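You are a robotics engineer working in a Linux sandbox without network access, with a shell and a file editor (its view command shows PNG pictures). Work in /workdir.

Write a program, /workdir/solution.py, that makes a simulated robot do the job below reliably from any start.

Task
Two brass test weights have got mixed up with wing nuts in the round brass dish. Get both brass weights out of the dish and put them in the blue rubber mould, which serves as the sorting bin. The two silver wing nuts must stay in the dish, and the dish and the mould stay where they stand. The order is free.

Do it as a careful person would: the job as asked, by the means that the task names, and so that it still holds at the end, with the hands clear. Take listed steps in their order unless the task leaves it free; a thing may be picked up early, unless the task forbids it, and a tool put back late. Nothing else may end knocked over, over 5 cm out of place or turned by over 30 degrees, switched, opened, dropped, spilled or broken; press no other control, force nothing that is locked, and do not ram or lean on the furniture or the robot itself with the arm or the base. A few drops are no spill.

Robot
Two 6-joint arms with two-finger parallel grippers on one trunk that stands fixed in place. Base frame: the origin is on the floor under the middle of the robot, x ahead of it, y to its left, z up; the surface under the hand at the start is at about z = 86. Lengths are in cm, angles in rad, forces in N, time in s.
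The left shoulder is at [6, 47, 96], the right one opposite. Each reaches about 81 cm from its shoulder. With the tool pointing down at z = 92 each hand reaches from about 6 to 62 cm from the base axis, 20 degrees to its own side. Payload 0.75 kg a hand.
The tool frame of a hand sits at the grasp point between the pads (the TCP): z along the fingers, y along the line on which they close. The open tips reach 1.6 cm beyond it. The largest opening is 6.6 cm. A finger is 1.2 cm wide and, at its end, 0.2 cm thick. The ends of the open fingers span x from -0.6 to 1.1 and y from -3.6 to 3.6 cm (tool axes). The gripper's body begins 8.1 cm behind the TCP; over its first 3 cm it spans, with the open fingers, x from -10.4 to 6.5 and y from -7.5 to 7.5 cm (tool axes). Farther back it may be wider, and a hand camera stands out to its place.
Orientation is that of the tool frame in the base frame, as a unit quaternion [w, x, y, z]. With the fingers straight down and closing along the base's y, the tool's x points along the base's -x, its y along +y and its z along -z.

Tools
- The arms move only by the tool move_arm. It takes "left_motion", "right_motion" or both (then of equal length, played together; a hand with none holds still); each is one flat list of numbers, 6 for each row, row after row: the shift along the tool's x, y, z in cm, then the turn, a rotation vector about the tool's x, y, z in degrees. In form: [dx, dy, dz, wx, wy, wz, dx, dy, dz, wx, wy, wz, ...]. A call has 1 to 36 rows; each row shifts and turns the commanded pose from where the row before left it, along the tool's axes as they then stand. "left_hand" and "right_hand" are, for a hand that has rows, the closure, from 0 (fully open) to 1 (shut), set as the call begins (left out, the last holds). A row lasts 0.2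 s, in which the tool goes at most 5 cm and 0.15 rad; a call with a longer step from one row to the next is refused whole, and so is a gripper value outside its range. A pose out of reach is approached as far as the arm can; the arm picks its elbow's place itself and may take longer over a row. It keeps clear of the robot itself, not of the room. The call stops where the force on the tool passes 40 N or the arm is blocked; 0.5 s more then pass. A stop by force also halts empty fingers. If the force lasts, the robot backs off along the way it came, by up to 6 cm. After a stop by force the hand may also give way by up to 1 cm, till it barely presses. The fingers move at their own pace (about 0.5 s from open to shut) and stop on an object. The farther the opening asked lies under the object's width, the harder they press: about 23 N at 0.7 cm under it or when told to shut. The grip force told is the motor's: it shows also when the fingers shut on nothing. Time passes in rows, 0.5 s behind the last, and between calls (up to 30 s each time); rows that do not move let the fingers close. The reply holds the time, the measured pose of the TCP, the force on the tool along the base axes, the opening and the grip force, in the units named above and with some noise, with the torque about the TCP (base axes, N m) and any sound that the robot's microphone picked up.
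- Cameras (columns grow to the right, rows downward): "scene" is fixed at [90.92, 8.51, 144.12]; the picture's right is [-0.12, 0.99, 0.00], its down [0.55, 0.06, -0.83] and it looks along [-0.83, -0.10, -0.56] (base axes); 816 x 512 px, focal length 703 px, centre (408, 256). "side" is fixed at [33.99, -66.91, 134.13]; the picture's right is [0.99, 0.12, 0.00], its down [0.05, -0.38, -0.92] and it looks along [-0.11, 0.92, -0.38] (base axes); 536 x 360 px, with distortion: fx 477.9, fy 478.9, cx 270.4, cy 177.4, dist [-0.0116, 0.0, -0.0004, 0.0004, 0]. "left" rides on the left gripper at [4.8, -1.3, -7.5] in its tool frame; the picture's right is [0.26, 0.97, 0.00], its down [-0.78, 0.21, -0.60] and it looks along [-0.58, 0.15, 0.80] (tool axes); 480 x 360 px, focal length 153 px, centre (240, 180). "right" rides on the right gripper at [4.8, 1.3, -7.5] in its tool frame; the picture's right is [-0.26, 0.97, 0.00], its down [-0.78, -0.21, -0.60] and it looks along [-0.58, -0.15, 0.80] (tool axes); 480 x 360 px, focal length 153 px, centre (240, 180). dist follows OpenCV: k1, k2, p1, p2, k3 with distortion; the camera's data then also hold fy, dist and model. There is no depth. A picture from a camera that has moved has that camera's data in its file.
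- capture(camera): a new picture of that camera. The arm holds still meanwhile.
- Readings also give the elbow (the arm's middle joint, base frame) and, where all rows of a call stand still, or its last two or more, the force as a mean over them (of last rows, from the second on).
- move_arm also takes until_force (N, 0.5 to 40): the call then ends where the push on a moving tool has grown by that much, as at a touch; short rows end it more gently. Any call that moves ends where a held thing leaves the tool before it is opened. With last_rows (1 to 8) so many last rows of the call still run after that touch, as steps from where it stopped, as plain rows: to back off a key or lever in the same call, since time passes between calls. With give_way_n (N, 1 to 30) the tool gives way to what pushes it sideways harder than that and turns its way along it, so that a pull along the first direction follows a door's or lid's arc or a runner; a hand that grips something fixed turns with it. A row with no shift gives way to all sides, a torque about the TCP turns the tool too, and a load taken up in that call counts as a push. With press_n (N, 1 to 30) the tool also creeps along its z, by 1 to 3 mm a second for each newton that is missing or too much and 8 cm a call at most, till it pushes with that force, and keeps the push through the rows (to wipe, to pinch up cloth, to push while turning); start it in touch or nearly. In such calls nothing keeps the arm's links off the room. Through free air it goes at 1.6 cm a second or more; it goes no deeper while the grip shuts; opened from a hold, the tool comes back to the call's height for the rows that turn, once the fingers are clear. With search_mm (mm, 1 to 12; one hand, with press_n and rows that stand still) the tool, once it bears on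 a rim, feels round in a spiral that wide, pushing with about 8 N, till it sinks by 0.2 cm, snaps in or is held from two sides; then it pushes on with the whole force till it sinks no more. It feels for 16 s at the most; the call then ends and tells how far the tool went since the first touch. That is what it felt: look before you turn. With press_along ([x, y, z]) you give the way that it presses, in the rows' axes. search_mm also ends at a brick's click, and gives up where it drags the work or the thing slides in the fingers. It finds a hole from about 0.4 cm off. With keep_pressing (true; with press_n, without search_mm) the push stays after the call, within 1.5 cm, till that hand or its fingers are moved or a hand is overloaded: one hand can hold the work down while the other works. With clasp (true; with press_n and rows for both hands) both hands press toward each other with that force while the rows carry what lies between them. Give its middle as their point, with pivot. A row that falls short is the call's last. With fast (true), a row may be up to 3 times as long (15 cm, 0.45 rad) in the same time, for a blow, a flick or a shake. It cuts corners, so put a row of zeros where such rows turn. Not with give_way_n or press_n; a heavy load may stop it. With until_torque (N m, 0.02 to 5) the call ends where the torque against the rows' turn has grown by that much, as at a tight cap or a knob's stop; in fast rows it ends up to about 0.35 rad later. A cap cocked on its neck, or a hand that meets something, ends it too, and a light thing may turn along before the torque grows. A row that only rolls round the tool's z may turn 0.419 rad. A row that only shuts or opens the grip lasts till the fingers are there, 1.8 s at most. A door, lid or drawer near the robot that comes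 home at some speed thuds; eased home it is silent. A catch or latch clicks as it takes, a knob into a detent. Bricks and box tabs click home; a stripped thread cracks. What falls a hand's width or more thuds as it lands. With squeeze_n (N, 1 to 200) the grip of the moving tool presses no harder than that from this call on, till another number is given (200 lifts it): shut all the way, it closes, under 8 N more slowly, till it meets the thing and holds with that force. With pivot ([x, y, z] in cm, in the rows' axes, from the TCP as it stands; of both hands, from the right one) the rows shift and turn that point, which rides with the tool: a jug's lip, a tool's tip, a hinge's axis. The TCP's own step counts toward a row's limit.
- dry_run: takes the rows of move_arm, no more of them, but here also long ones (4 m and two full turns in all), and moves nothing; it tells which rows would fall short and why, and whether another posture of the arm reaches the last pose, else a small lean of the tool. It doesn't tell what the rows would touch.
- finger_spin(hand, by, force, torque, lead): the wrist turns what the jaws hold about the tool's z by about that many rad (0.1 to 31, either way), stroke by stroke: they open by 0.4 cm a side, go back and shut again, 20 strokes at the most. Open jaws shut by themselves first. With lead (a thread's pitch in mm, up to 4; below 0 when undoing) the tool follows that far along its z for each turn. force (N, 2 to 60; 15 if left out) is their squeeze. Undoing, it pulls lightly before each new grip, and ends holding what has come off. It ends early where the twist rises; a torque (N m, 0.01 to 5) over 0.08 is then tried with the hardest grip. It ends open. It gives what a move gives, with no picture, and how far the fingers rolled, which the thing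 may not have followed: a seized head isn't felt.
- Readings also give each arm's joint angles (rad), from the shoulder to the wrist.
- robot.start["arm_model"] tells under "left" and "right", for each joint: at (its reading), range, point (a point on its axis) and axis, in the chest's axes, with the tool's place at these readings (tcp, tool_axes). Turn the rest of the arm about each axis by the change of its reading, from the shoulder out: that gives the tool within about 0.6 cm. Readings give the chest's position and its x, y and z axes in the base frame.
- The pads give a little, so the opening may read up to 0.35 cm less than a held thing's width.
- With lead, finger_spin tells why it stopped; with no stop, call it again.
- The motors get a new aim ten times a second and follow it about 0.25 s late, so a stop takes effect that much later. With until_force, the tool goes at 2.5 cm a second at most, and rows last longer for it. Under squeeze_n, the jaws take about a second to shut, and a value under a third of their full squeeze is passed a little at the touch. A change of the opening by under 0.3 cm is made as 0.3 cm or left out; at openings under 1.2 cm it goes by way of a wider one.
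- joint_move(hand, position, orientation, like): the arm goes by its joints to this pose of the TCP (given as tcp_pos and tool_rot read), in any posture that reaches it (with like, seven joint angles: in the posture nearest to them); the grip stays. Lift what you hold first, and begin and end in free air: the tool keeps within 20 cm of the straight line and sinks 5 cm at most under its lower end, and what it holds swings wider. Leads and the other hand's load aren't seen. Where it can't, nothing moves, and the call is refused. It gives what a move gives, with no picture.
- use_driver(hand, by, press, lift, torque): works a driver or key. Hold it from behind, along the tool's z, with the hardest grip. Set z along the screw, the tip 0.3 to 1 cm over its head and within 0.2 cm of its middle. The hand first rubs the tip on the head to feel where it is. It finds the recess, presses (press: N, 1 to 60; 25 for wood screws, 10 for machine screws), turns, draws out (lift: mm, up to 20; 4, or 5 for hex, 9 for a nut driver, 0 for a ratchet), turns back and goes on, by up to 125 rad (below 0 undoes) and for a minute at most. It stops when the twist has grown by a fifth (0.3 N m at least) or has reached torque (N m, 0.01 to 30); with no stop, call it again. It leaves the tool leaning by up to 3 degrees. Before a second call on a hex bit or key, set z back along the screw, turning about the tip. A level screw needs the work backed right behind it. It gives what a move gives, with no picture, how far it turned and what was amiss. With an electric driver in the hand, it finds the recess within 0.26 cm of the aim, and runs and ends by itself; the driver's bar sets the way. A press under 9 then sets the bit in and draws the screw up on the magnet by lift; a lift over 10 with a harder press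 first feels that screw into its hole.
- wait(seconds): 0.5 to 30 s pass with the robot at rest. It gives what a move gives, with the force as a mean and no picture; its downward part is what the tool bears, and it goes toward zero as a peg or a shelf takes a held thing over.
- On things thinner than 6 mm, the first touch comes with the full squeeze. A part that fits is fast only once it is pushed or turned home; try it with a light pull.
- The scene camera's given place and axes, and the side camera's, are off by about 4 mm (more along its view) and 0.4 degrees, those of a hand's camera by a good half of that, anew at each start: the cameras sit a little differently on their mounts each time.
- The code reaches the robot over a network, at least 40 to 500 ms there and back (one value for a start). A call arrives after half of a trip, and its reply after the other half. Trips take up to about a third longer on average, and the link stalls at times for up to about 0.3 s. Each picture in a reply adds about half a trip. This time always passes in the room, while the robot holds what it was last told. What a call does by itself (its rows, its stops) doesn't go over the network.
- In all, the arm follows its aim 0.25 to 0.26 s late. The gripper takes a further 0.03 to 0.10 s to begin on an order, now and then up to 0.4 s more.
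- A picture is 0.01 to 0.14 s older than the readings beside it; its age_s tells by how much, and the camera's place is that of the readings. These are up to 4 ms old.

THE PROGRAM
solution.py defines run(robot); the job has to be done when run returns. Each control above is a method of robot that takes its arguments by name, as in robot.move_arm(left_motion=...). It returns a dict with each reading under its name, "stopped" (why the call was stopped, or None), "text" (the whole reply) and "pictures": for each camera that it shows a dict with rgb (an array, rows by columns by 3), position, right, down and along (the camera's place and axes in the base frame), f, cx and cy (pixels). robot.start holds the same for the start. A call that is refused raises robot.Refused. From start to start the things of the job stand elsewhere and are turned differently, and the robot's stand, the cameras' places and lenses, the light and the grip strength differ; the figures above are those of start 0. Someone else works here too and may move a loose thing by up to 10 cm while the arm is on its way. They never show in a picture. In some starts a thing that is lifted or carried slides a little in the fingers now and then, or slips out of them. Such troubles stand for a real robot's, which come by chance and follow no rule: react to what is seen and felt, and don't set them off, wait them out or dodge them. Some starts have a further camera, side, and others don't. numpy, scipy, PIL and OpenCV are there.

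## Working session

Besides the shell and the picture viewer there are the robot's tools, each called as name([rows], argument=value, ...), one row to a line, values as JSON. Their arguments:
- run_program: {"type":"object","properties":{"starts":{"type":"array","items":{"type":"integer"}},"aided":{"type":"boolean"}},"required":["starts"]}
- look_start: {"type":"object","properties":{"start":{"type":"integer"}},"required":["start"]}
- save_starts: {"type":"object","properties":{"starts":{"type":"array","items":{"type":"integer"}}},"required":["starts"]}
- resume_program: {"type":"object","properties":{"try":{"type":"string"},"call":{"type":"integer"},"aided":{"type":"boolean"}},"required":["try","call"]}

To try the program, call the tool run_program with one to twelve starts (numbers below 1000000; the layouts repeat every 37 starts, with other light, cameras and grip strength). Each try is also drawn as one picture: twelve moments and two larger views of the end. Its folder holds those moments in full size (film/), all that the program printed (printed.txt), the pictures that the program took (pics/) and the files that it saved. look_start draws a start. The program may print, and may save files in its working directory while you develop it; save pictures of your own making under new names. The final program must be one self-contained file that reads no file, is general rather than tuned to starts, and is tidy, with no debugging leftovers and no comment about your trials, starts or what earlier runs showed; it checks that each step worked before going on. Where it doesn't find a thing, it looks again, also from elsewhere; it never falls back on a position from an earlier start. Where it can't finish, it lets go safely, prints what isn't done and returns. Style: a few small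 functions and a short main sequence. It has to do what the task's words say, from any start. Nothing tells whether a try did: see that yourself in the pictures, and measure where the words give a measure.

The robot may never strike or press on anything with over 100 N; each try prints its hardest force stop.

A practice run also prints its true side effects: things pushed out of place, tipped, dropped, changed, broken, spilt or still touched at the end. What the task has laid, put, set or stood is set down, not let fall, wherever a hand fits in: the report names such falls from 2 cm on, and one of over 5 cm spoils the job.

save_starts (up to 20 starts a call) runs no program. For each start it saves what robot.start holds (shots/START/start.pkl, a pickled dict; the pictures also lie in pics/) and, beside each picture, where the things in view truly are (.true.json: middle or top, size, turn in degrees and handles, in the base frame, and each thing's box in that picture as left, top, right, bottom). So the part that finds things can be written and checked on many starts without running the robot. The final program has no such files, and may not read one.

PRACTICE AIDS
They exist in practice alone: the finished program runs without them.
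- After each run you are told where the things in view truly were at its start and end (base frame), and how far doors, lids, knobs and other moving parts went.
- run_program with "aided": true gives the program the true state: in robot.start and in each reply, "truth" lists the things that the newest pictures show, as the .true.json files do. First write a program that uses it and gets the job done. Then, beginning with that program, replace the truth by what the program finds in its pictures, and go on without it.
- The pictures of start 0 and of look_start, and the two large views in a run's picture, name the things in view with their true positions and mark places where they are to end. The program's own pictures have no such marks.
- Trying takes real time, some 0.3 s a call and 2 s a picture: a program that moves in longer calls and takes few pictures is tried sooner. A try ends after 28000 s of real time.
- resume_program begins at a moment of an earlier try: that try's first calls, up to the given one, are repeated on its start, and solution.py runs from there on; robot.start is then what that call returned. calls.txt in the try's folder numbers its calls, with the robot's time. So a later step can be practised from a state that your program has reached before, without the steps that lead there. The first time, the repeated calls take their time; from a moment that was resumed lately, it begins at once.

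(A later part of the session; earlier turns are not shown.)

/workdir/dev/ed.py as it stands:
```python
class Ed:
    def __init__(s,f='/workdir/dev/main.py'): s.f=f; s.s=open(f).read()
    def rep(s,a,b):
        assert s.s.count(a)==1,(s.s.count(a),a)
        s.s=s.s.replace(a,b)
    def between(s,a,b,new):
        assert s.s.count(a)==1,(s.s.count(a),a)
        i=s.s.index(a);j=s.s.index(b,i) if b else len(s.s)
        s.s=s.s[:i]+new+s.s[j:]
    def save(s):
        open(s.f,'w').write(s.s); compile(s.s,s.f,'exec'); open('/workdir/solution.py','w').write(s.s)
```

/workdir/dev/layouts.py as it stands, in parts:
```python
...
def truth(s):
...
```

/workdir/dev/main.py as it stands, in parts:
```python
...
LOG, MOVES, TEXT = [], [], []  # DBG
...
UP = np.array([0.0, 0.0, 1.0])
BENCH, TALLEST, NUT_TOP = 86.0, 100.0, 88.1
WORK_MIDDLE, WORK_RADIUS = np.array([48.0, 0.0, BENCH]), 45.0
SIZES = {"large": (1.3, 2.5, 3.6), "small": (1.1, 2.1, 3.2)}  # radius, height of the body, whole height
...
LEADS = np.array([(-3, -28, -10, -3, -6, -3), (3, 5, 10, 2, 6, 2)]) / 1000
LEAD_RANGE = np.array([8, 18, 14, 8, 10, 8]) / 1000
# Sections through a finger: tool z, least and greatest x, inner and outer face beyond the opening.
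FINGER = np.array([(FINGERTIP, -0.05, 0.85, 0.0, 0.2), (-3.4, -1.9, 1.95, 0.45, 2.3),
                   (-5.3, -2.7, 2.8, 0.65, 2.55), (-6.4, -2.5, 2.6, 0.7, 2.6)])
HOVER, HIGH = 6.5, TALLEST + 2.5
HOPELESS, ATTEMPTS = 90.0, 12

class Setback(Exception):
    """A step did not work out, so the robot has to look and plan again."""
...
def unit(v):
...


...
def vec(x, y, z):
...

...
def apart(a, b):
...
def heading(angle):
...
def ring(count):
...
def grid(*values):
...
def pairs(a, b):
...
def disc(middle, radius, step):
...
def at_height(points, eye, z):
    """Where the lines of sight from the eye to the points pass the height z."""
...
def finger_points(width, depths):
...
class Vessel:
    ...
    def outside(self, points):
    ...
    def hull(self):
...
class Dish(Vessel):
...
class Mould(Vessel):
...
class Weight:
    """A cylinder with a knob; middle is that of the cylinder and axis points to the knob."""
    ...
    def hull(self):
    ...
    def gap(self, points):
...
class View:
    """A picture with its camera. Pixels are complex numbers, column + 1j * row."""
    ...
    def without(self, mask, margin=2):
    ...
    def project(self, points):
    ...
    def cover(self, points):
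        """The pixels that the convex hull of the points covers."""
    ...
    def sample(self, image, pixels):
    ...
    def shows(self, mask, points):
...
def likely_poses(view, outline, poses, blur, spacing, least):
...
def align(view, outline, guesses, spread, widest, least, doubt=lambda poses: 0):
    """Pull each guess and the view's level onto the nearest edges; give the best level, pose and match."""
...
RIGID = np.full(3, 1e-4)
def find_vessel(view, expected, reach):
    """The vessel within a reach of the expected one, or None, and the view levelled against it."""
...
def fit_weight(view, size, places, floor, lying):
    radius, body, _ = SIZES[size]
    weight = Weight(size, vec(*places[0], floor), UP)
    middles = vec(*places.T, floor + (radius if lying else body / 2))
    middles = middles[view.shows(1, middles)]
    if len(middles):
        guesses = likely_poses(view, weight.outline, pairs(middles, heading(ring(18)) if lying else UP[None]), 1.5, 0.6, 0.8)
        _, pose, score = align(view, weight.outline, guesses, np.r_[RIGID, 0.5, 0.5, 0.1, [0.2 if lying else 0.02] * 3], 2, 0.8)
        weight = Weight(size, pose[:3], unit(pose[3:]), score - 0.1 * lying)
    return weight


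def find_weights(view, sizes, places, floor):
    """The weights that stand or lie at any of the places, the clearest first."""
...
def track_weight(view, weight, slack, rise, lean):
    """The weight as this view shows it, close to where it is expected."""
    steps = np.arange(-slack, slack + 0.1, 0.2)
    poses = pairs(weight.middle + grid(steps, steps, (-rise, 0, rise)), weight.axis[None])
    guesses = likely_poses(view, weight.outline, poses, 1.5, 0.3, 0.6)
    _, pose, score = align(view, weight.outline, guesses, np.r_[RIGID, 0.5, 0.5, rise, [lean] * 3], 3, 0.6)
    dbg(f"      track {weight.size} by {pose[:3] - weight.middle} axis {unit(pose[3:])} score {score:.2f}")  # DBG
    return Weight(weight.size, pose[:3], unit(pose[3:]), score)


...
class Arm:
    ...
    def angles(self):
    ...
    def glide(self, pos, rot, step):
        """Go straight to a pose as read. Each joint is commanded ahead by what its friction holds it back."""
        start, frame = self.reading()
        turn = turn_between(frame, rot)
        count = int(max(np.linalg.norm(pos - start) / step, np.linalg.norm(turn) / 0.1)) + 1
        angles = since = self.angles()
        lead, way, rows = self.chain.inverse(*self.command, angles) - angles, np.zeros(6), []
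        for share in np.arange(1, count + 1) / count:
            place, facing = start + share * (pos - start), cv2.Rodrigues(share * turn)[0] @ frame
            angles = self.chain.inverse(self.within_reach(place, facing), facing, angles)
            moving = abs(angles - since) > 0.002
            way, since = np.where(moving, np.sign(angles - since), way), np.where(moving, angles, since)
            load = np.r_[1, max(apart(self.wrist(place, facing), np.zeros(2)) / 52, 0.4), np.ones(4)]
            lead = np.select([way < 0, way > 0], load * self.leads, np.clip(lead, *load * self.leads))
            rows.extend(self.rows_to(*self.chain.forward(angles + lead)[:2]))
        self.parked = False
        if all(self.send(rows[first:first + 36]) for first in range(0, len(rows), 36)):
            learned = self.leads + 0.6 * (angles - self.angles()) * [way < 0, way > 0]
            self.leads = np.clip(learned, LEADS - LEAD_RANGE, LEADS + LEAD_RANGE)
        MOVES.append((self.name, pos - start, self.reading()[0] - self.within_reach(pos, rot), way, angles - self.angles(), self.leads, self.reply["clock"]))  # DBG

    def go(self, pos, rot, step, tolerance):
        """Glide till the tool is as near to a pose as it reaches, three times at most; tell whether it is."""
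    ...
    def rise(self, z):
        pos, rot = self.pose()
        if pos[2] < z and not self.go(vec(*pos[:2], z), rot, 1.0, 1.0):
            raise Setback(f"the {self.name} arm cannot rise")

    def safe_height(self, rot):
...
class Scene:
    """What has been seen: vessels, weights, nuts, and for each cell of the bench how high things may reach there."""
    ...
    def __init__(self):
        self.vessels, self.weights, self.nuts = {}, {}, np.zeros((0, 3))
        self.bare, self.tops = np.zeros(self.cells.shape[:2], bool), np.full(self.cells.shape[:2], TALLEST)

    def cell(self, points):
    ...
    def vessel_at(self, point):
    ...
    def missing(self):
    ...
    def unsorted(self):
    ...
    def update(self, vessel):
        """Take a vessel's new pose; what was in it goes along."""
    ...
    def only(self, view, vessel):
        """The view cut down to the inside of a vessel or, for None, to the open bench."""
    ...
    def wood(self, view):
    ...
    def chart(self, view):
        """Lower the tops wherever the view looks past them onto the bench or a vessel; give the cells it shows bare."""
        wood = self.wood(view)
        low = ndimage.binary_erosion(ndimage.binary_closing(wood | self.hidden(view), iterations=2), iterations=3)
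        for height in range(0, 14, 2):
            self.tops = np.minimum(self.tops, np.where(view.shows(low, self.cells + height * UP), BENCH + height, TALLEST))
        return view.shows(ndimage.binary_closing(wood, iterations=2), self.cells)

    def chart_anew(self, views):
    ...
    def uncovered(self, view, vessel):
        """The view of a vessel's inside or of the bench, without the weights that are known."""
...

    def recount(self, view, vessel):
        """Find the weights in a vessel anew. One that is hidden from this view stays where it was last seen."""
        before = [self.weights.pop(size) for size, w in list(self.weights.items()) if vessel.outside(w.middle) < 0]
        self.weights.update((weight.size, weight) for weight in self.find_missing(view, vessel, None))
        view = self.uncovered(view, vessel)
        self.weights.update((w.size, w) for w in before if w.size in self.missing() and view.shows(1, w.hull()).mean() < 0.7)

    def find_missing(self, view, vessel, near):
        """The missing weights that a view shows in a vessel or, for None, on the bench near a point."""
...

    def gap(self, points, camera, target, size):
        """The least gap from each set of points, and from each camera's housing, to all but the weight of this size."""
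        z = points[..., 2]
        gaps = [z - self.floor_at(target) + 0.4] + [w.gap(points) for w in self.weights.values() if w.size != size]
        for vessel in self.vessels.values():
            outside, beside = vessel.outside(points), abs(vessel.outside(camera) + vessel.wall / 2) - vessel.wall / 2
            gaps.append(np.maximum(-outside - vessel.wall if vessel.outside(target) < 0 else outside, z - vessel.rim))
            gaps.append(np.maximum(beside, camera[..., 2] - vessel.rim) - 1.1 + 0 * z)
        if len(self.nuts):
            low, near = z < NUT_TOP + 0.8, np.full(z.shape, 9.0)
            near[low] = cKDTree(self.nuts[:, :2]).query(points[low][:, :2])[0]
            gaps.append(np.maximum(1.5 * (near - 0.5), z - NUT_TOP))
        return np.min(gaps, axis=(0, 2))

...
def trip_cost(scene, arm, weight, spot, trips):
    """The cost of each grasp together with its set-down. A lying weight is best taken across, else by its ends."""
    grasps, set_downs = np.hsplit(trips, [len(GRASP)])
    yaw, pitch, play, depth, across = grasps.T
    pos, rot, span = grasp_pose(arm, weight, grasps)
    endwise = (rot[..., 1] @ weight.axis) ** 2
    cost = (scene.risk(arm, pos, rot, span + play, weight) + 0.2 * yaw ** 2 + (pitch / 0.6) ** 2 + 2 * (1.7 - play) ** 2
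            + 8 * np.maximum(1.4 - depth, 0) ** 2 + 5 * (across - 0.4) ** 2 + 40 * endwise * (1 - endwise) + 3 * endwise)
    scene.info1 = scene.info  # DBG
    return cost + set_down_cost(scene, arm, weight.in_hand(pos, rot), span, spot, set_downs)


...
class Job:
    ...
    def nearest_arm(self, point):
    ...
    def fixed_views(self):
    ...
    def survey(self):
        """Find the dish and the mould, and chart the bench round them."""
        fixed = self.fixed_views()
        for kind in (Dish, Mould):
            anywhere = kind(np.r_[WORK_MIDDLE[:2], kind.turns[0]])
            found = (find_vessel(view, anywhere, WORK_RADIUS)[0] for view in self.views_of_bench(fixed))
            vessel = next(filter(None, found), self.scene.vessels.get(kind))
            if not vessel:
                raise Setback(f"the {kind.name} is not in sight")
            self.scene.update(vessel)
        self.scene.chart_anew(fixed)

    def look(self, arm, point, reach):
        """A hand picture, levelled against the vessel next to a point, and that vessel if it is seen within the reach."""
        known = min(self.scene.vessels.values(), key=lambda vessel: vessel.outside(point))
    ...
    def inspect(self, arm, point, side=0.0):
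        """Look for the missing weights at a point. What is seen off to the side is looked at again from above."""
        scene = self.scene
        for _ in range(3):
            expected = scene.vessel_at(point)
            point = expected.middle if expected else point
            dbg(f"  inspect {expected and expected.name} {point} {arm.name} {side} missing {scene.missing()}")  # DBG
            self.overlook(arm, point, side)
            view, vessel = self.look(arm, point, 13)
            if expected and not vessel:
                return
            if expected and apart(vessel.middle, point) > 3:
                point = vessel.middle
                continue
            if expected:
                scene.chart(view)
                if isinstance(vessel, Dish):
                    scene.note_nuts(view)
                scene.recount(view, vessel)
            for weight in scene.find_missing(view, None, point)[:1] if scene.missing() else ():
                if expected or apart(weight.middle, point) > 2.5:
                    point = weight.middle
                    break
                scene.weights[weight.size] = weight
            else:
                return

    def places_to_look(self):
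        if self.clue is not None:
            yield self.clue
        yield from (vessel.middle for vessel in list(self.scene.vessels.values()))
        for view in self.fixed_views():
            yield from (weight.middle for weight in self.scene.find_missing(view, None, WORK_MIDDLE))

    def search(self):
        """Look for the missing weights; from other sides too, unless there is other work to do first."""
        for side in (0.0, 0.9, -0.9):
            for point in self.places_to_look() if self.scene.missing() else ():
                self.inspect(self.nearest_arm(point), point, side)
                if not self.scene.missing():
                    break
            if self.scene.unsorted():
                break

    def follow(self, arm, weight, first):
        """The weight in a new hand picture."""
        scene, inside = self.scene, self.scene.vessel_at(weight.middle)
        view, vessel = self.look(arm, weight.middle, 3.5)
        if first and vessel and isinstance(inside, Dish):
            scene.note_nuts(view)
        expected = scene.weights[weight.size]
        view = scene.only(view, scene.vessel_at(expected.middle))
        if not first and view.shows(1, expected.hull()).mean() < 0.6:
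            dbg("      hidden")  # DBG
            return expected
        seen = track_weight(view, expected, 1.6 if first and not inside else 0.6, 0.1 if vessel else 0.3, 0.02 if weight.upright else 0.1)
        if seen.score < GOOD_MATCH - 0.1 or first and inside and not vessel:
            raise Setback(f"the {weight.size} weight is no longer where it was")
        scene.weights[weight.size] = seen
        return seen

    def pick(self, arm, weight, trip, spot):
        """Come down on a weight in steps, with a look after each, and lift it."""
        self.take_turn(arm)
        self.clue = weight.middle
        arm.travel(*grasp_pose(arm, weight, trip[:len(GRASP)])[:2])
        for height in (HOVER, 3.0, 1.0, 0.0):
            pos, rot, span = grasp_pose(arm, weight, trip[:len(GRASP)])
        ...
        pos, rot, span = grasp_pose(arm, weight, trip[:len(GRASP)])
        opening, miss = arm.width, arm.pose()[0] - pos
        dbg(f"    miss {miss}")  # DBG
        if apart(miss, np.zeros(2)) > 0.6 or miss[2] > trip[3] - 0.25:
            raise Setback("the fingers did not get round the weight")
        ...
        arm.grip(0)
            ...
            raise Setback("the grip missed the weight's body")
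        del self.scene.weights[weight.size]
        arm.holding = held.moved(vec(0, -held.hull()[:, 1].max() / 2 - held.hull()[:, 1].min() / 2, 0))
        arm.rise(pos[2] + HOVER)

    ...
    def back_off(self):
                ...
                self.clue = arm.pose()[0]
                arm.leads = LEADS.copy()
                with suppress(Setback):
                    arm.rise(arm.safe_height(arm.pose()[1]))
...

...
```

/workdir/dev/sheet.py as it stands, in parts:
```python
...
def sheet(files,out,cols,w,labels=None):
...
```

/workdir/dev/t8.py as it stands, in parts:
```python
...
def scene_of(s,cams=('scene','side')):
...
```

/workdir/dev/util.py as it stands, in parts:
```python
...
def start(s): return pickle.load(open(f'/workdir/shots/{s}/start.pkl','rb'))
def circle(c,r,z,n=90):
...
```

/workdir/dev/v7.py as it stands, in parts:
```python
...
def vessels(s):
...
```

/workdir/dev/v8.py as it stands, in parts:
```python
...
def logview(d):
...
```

```bash
cd /workdir/dev; cat > t11.py <<'E'
from v8 import *
import glob
from multiprocessing import Pool
import main as M
def fitw(view,size,places,floor,lying,least):
    radius, body, _ = SIZES[size]
    weight = Weight(size, vec(*places[0], floor), UP)
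    middles = vec(*places.T, floor + (radius if lying else body / 2))
    guesses = likely_poses(view, weight.outline, pairs(middles, heading(ring(18)) if lying else UP[None]), 1.5, 0.6, least)
    _, pose, score = align(view, weight.outline, guesses, np.r_[RIGID, 0.5, 0.5, 0.1, [0.2 if lying else 0.02] * 3], 2, least)
    return Weight(size, pose[:3], unit(pose[3:]), score - 0.1 * lying)
def job(a):
    run,i=a;e=pickle.load(open(f'{run}/log.pkl','rb'))[0][i]
    v=logview(e[1]);sc=Scene();sc.update(Dish(e[5][0]));sc.update(Mould(e[5][1]));ves=sc.vessels[Dish]
    pos,rot=e[3]
    for f in finger_points(e[4],FINGER[:,0]): v=v.without(v.cover(pos+f@rot.T),3)
    places=disc(ves.middle,6,0.33);places=places[ves.outside(places)<-ves.wall-0.9]
    o=f'{run[8:]:12s}{i:3d}'
    for least in(0.8,0.6):
        u=sc.only(v,ves);o+=' |'
        for k in range(3):
            b=max((fitw(u,s,places,ves.floor,l,least) for s in SIZES for l in(0,1)),key=lambda w:w.score)
            sil=u.shows(u.masks['silver'],b.middle+0.6*(b.hull()-b.middle)).mean()
            o+=f" {b.size[0]}{' ' if b.upright else '~'}{b.score:.2f}({sil*9.9:.0f})";u=u.without(u.cover(b.hull()))
    return o
if __name__=='__main__':
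    J=[]
    for run in sorted(glob.glob('../runs/01[34]_*')):
        LOG=pickle.load(open(f'{run}/log.pkl','rb'))[0]
        idx=[i for i,e in enumerate(LOG) if e[0]=='dish' and e[4]>6.3 and e[3][0][2]>97.5 and apart(e[3][0],e[5][0])<12]
        J+=[(run,i) for i in idx[:9]]
    print(*Pool(2).map(job,J),sep='\n')
E
time python3 t11.py
```

```text
013_start0    0 | s 0.82(0) l 0.81(0) l~0.46(0) | s 0.82(0) l 0.81(0) s~0.61(0)
013_start1    0 | l 0.86(0) s 0.83(0) s~0.39(0) | l 0.86(0) s 0.83(0) l~0.51(0)
013_start1   13 | s 0.86(0) s 0.41(4) l~0.39(2) | s 0.86(0) s 0.41(4) l~0.41(0)
013_start1   29 | s 0.46(2) s 0.31(0) s~0.36(0) | s 0.54(2) l 0.36(0) s 0.40(0)
013_start10   0 | s 0.77(0) l 0.69(0) s~0.37(1) | s 0.77(0) l 0.69(0) l~0.44(1)
013_start10  13 | l 0.85(0) s~0.40(3) l~0.33(0) | l 0.85(0) l~0.43(1) l~0.40(0)
013_start3    0 | l 0.90(0) s 0.87(0) l 0.42(1) | l 0.90(0) s 0.87(0) l 0.42(1)
013_start3    5 | l 0.91(0) s 0.85(0) l 0.45(2) | l 0.91(0) s 0.85(0) l 0.45(2)
013_start3   10 | l 0.92(0) s 0.85(0) l 0.47(2) | l 0.92(0) s 0.85(0) l 0.47(2)
013_start7    0 | l 1.03(1) s 0.85(0) s~0.42(4) | l 1.03(1) s 0.85(0) s~0.42(4)
013_start7   18 | s~0.41(3) l~0.32(0) l~0.32(2) | s~0.41(3) l~0.41(0) l~0.32(2)
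013_start7   22 | s~0.52(3) s 0.42(3) s~0.40(1) | s~0.52(3) l 0.52(2) l~0.47(0)
013_start7   26 | s~0.35(2) l~0.23(0) s 0.23(0) | s~0.35(2) l~0.26(0) l~0.26(0)
014_start16   0 | l 1.03(0) s 0.82(0) s~0.39(3) | l 1.03(0) s 0.82(0) s~0.39(3)
014_start19   0 | l 1.10(0) s 0.96(0) l~0.44(2) | l 1.10(0) s 0.96(0) l~0.44(2)
014_start22   0 | l 0.93(0) s 0.88(0) l 0.44(1) | l 0.93(0) s 0.88(0) l 0.44(1)
014_start24   0 | l 0.98(0) s 0.94(0) s~0.56(3) | l 0.98(0) s 0.94(0) s~0.56(3)
014_start24   5 | s 0.92(0) l 0.87(0) l~0.47(2) | s 0.92(0) l 0.87(0) l~0.47(2)
014_start24  15 | l 0.97(0) l~0.51(2) s 0.43(0) | l 0.97(0) l 0.54(0) l~0.51(2)
014_start24  16 | l 0.95(0) l~0.46(2) s 0.42(0) | l 0.95(0) s 0.56(0) l~0.50(2)
014_start24  22 | l 0.96(0) s 0.44(0) s~0.42(3) | l 0.96(0) s 0.56(0) l~0.45(0)
014_start24  23 | l 0.95(0) l~0.51(2) s 0.40(0) | l 0.95(0) s 0.54(0) l~0.54(2)
014_start25   0 | l 0.96(0) s 0.95(0) l~0.48(2) | l 0.96(0) s 0.95(0) s 0.53(0)
014_start26   0 | l 0.82(0) s 0.71(0) s~0.37(4) | l 0.82(0) s 0.71(0) l~0.38(0)
014_start29   0 | l 0.92(0) s 0.81(0) s 0.51(5) | l 0.92(0) s 0.81(0) s 0.51(5)
014_start29  13 | s 0.72(0) s 0.49(4) l 0.37(0) | s 0.72(0) s 0.49(4) s~0.42(0)
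014_start29  14 | s 0.73(0) s 0.51(4) l~0.38(0) | s 0.73(0) s 0.51(4) s~0.42(2)
014_start32   0 | l 0.74(0) s 0.72(2) s~0.41(2) | l 0.74(0) s 0.72(2) s~0.41(2)
014_start32   7 | s 0.77(0) l 0.69(0) s~0.41(2) | l 0.91(0) s 0.77(0) s~0.41(2)
014_start32  12 | s~0.75(0) l 0.54(0) s~0.40(1) | s~0.75(0) l 0.71(0) s 0.45(0)
014_start32  13 | s~0.75(0) l 0.57(0) s~0.41(1) | l 0.76(0) s~0.75(0) s 0.45(0)
014_start32  19 | l 0.54(1) l 0.42(2) l~0.35(0) | l 0.72(1) l 0.45(0) l~0.46(1)
014_start32  20 | l 0.51(1) l 0.42(1) l~0.32(1) | l 0.68(1) l 0.46(0) l~0.45(1)
014_start32  24 | s~0.44(3) l~0.44(2) l 0.33(0) | l~0.59(2) s~0.45(0) s~0.44(3)
014_start32  25 | s~0.46(3) l~0.40(3) l 0.37(0) | l~0.57(3) s~0.47(3) s~0.41(0)
014_start32  28 | l 0.55(0) s~0.44(0) s~0.40(2) | l 0.73(0) s~0.62(0) s~0.40(2)
real	1m10.096s
user	2m5.218s
sys	0m0.977s
```

```bash
cd /workdir/dev; cat > t12.py <<'E'
from v8 import *
import glob
ims=[];L=[]
for run in sorted(glob.glob('../runs/01[34]_*')):
  LOG=pickle.load(open(f'{run}/log.pkl','rb'))[0]
  for i in ((0,7,19) if '32' in run else (0,)):
    e=LOG[i];v=logview(e[1]);ves=Dish(e[5][0])
    c=v.project(ves.middle+1*UP);r=48;x0,y0=int(max(c.real-r,0)),int(max(c.imag-r,0));k=3
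    sm=cv2.GaussianBlur(v.rgb,(0,0),1).astype(np.float32)/255;red,_,blue=cv2.split(sm)
    im=v.rgb[:,:,::-1].copy()
    m=(blue>0.78*red)&(red<0.75)
    im[v.masks['silver']]=(0,200,0);im[m]=(255,0,255)
    im=cv2.resize(im[y0:y0+2*r,x0:x0+2*r],None,fx=k,fy=k,interpolation=cv2.INTER_NEAREST)
    ims.append(im);L.append(run[12:]+f' {np.percentile(sm.min(-1),99.7):.2f}')
sheet(ims,'a.png',5,270,L)
E
python3 t12.py
```

```text
(no output)
```

View /workdir/dev/a.png

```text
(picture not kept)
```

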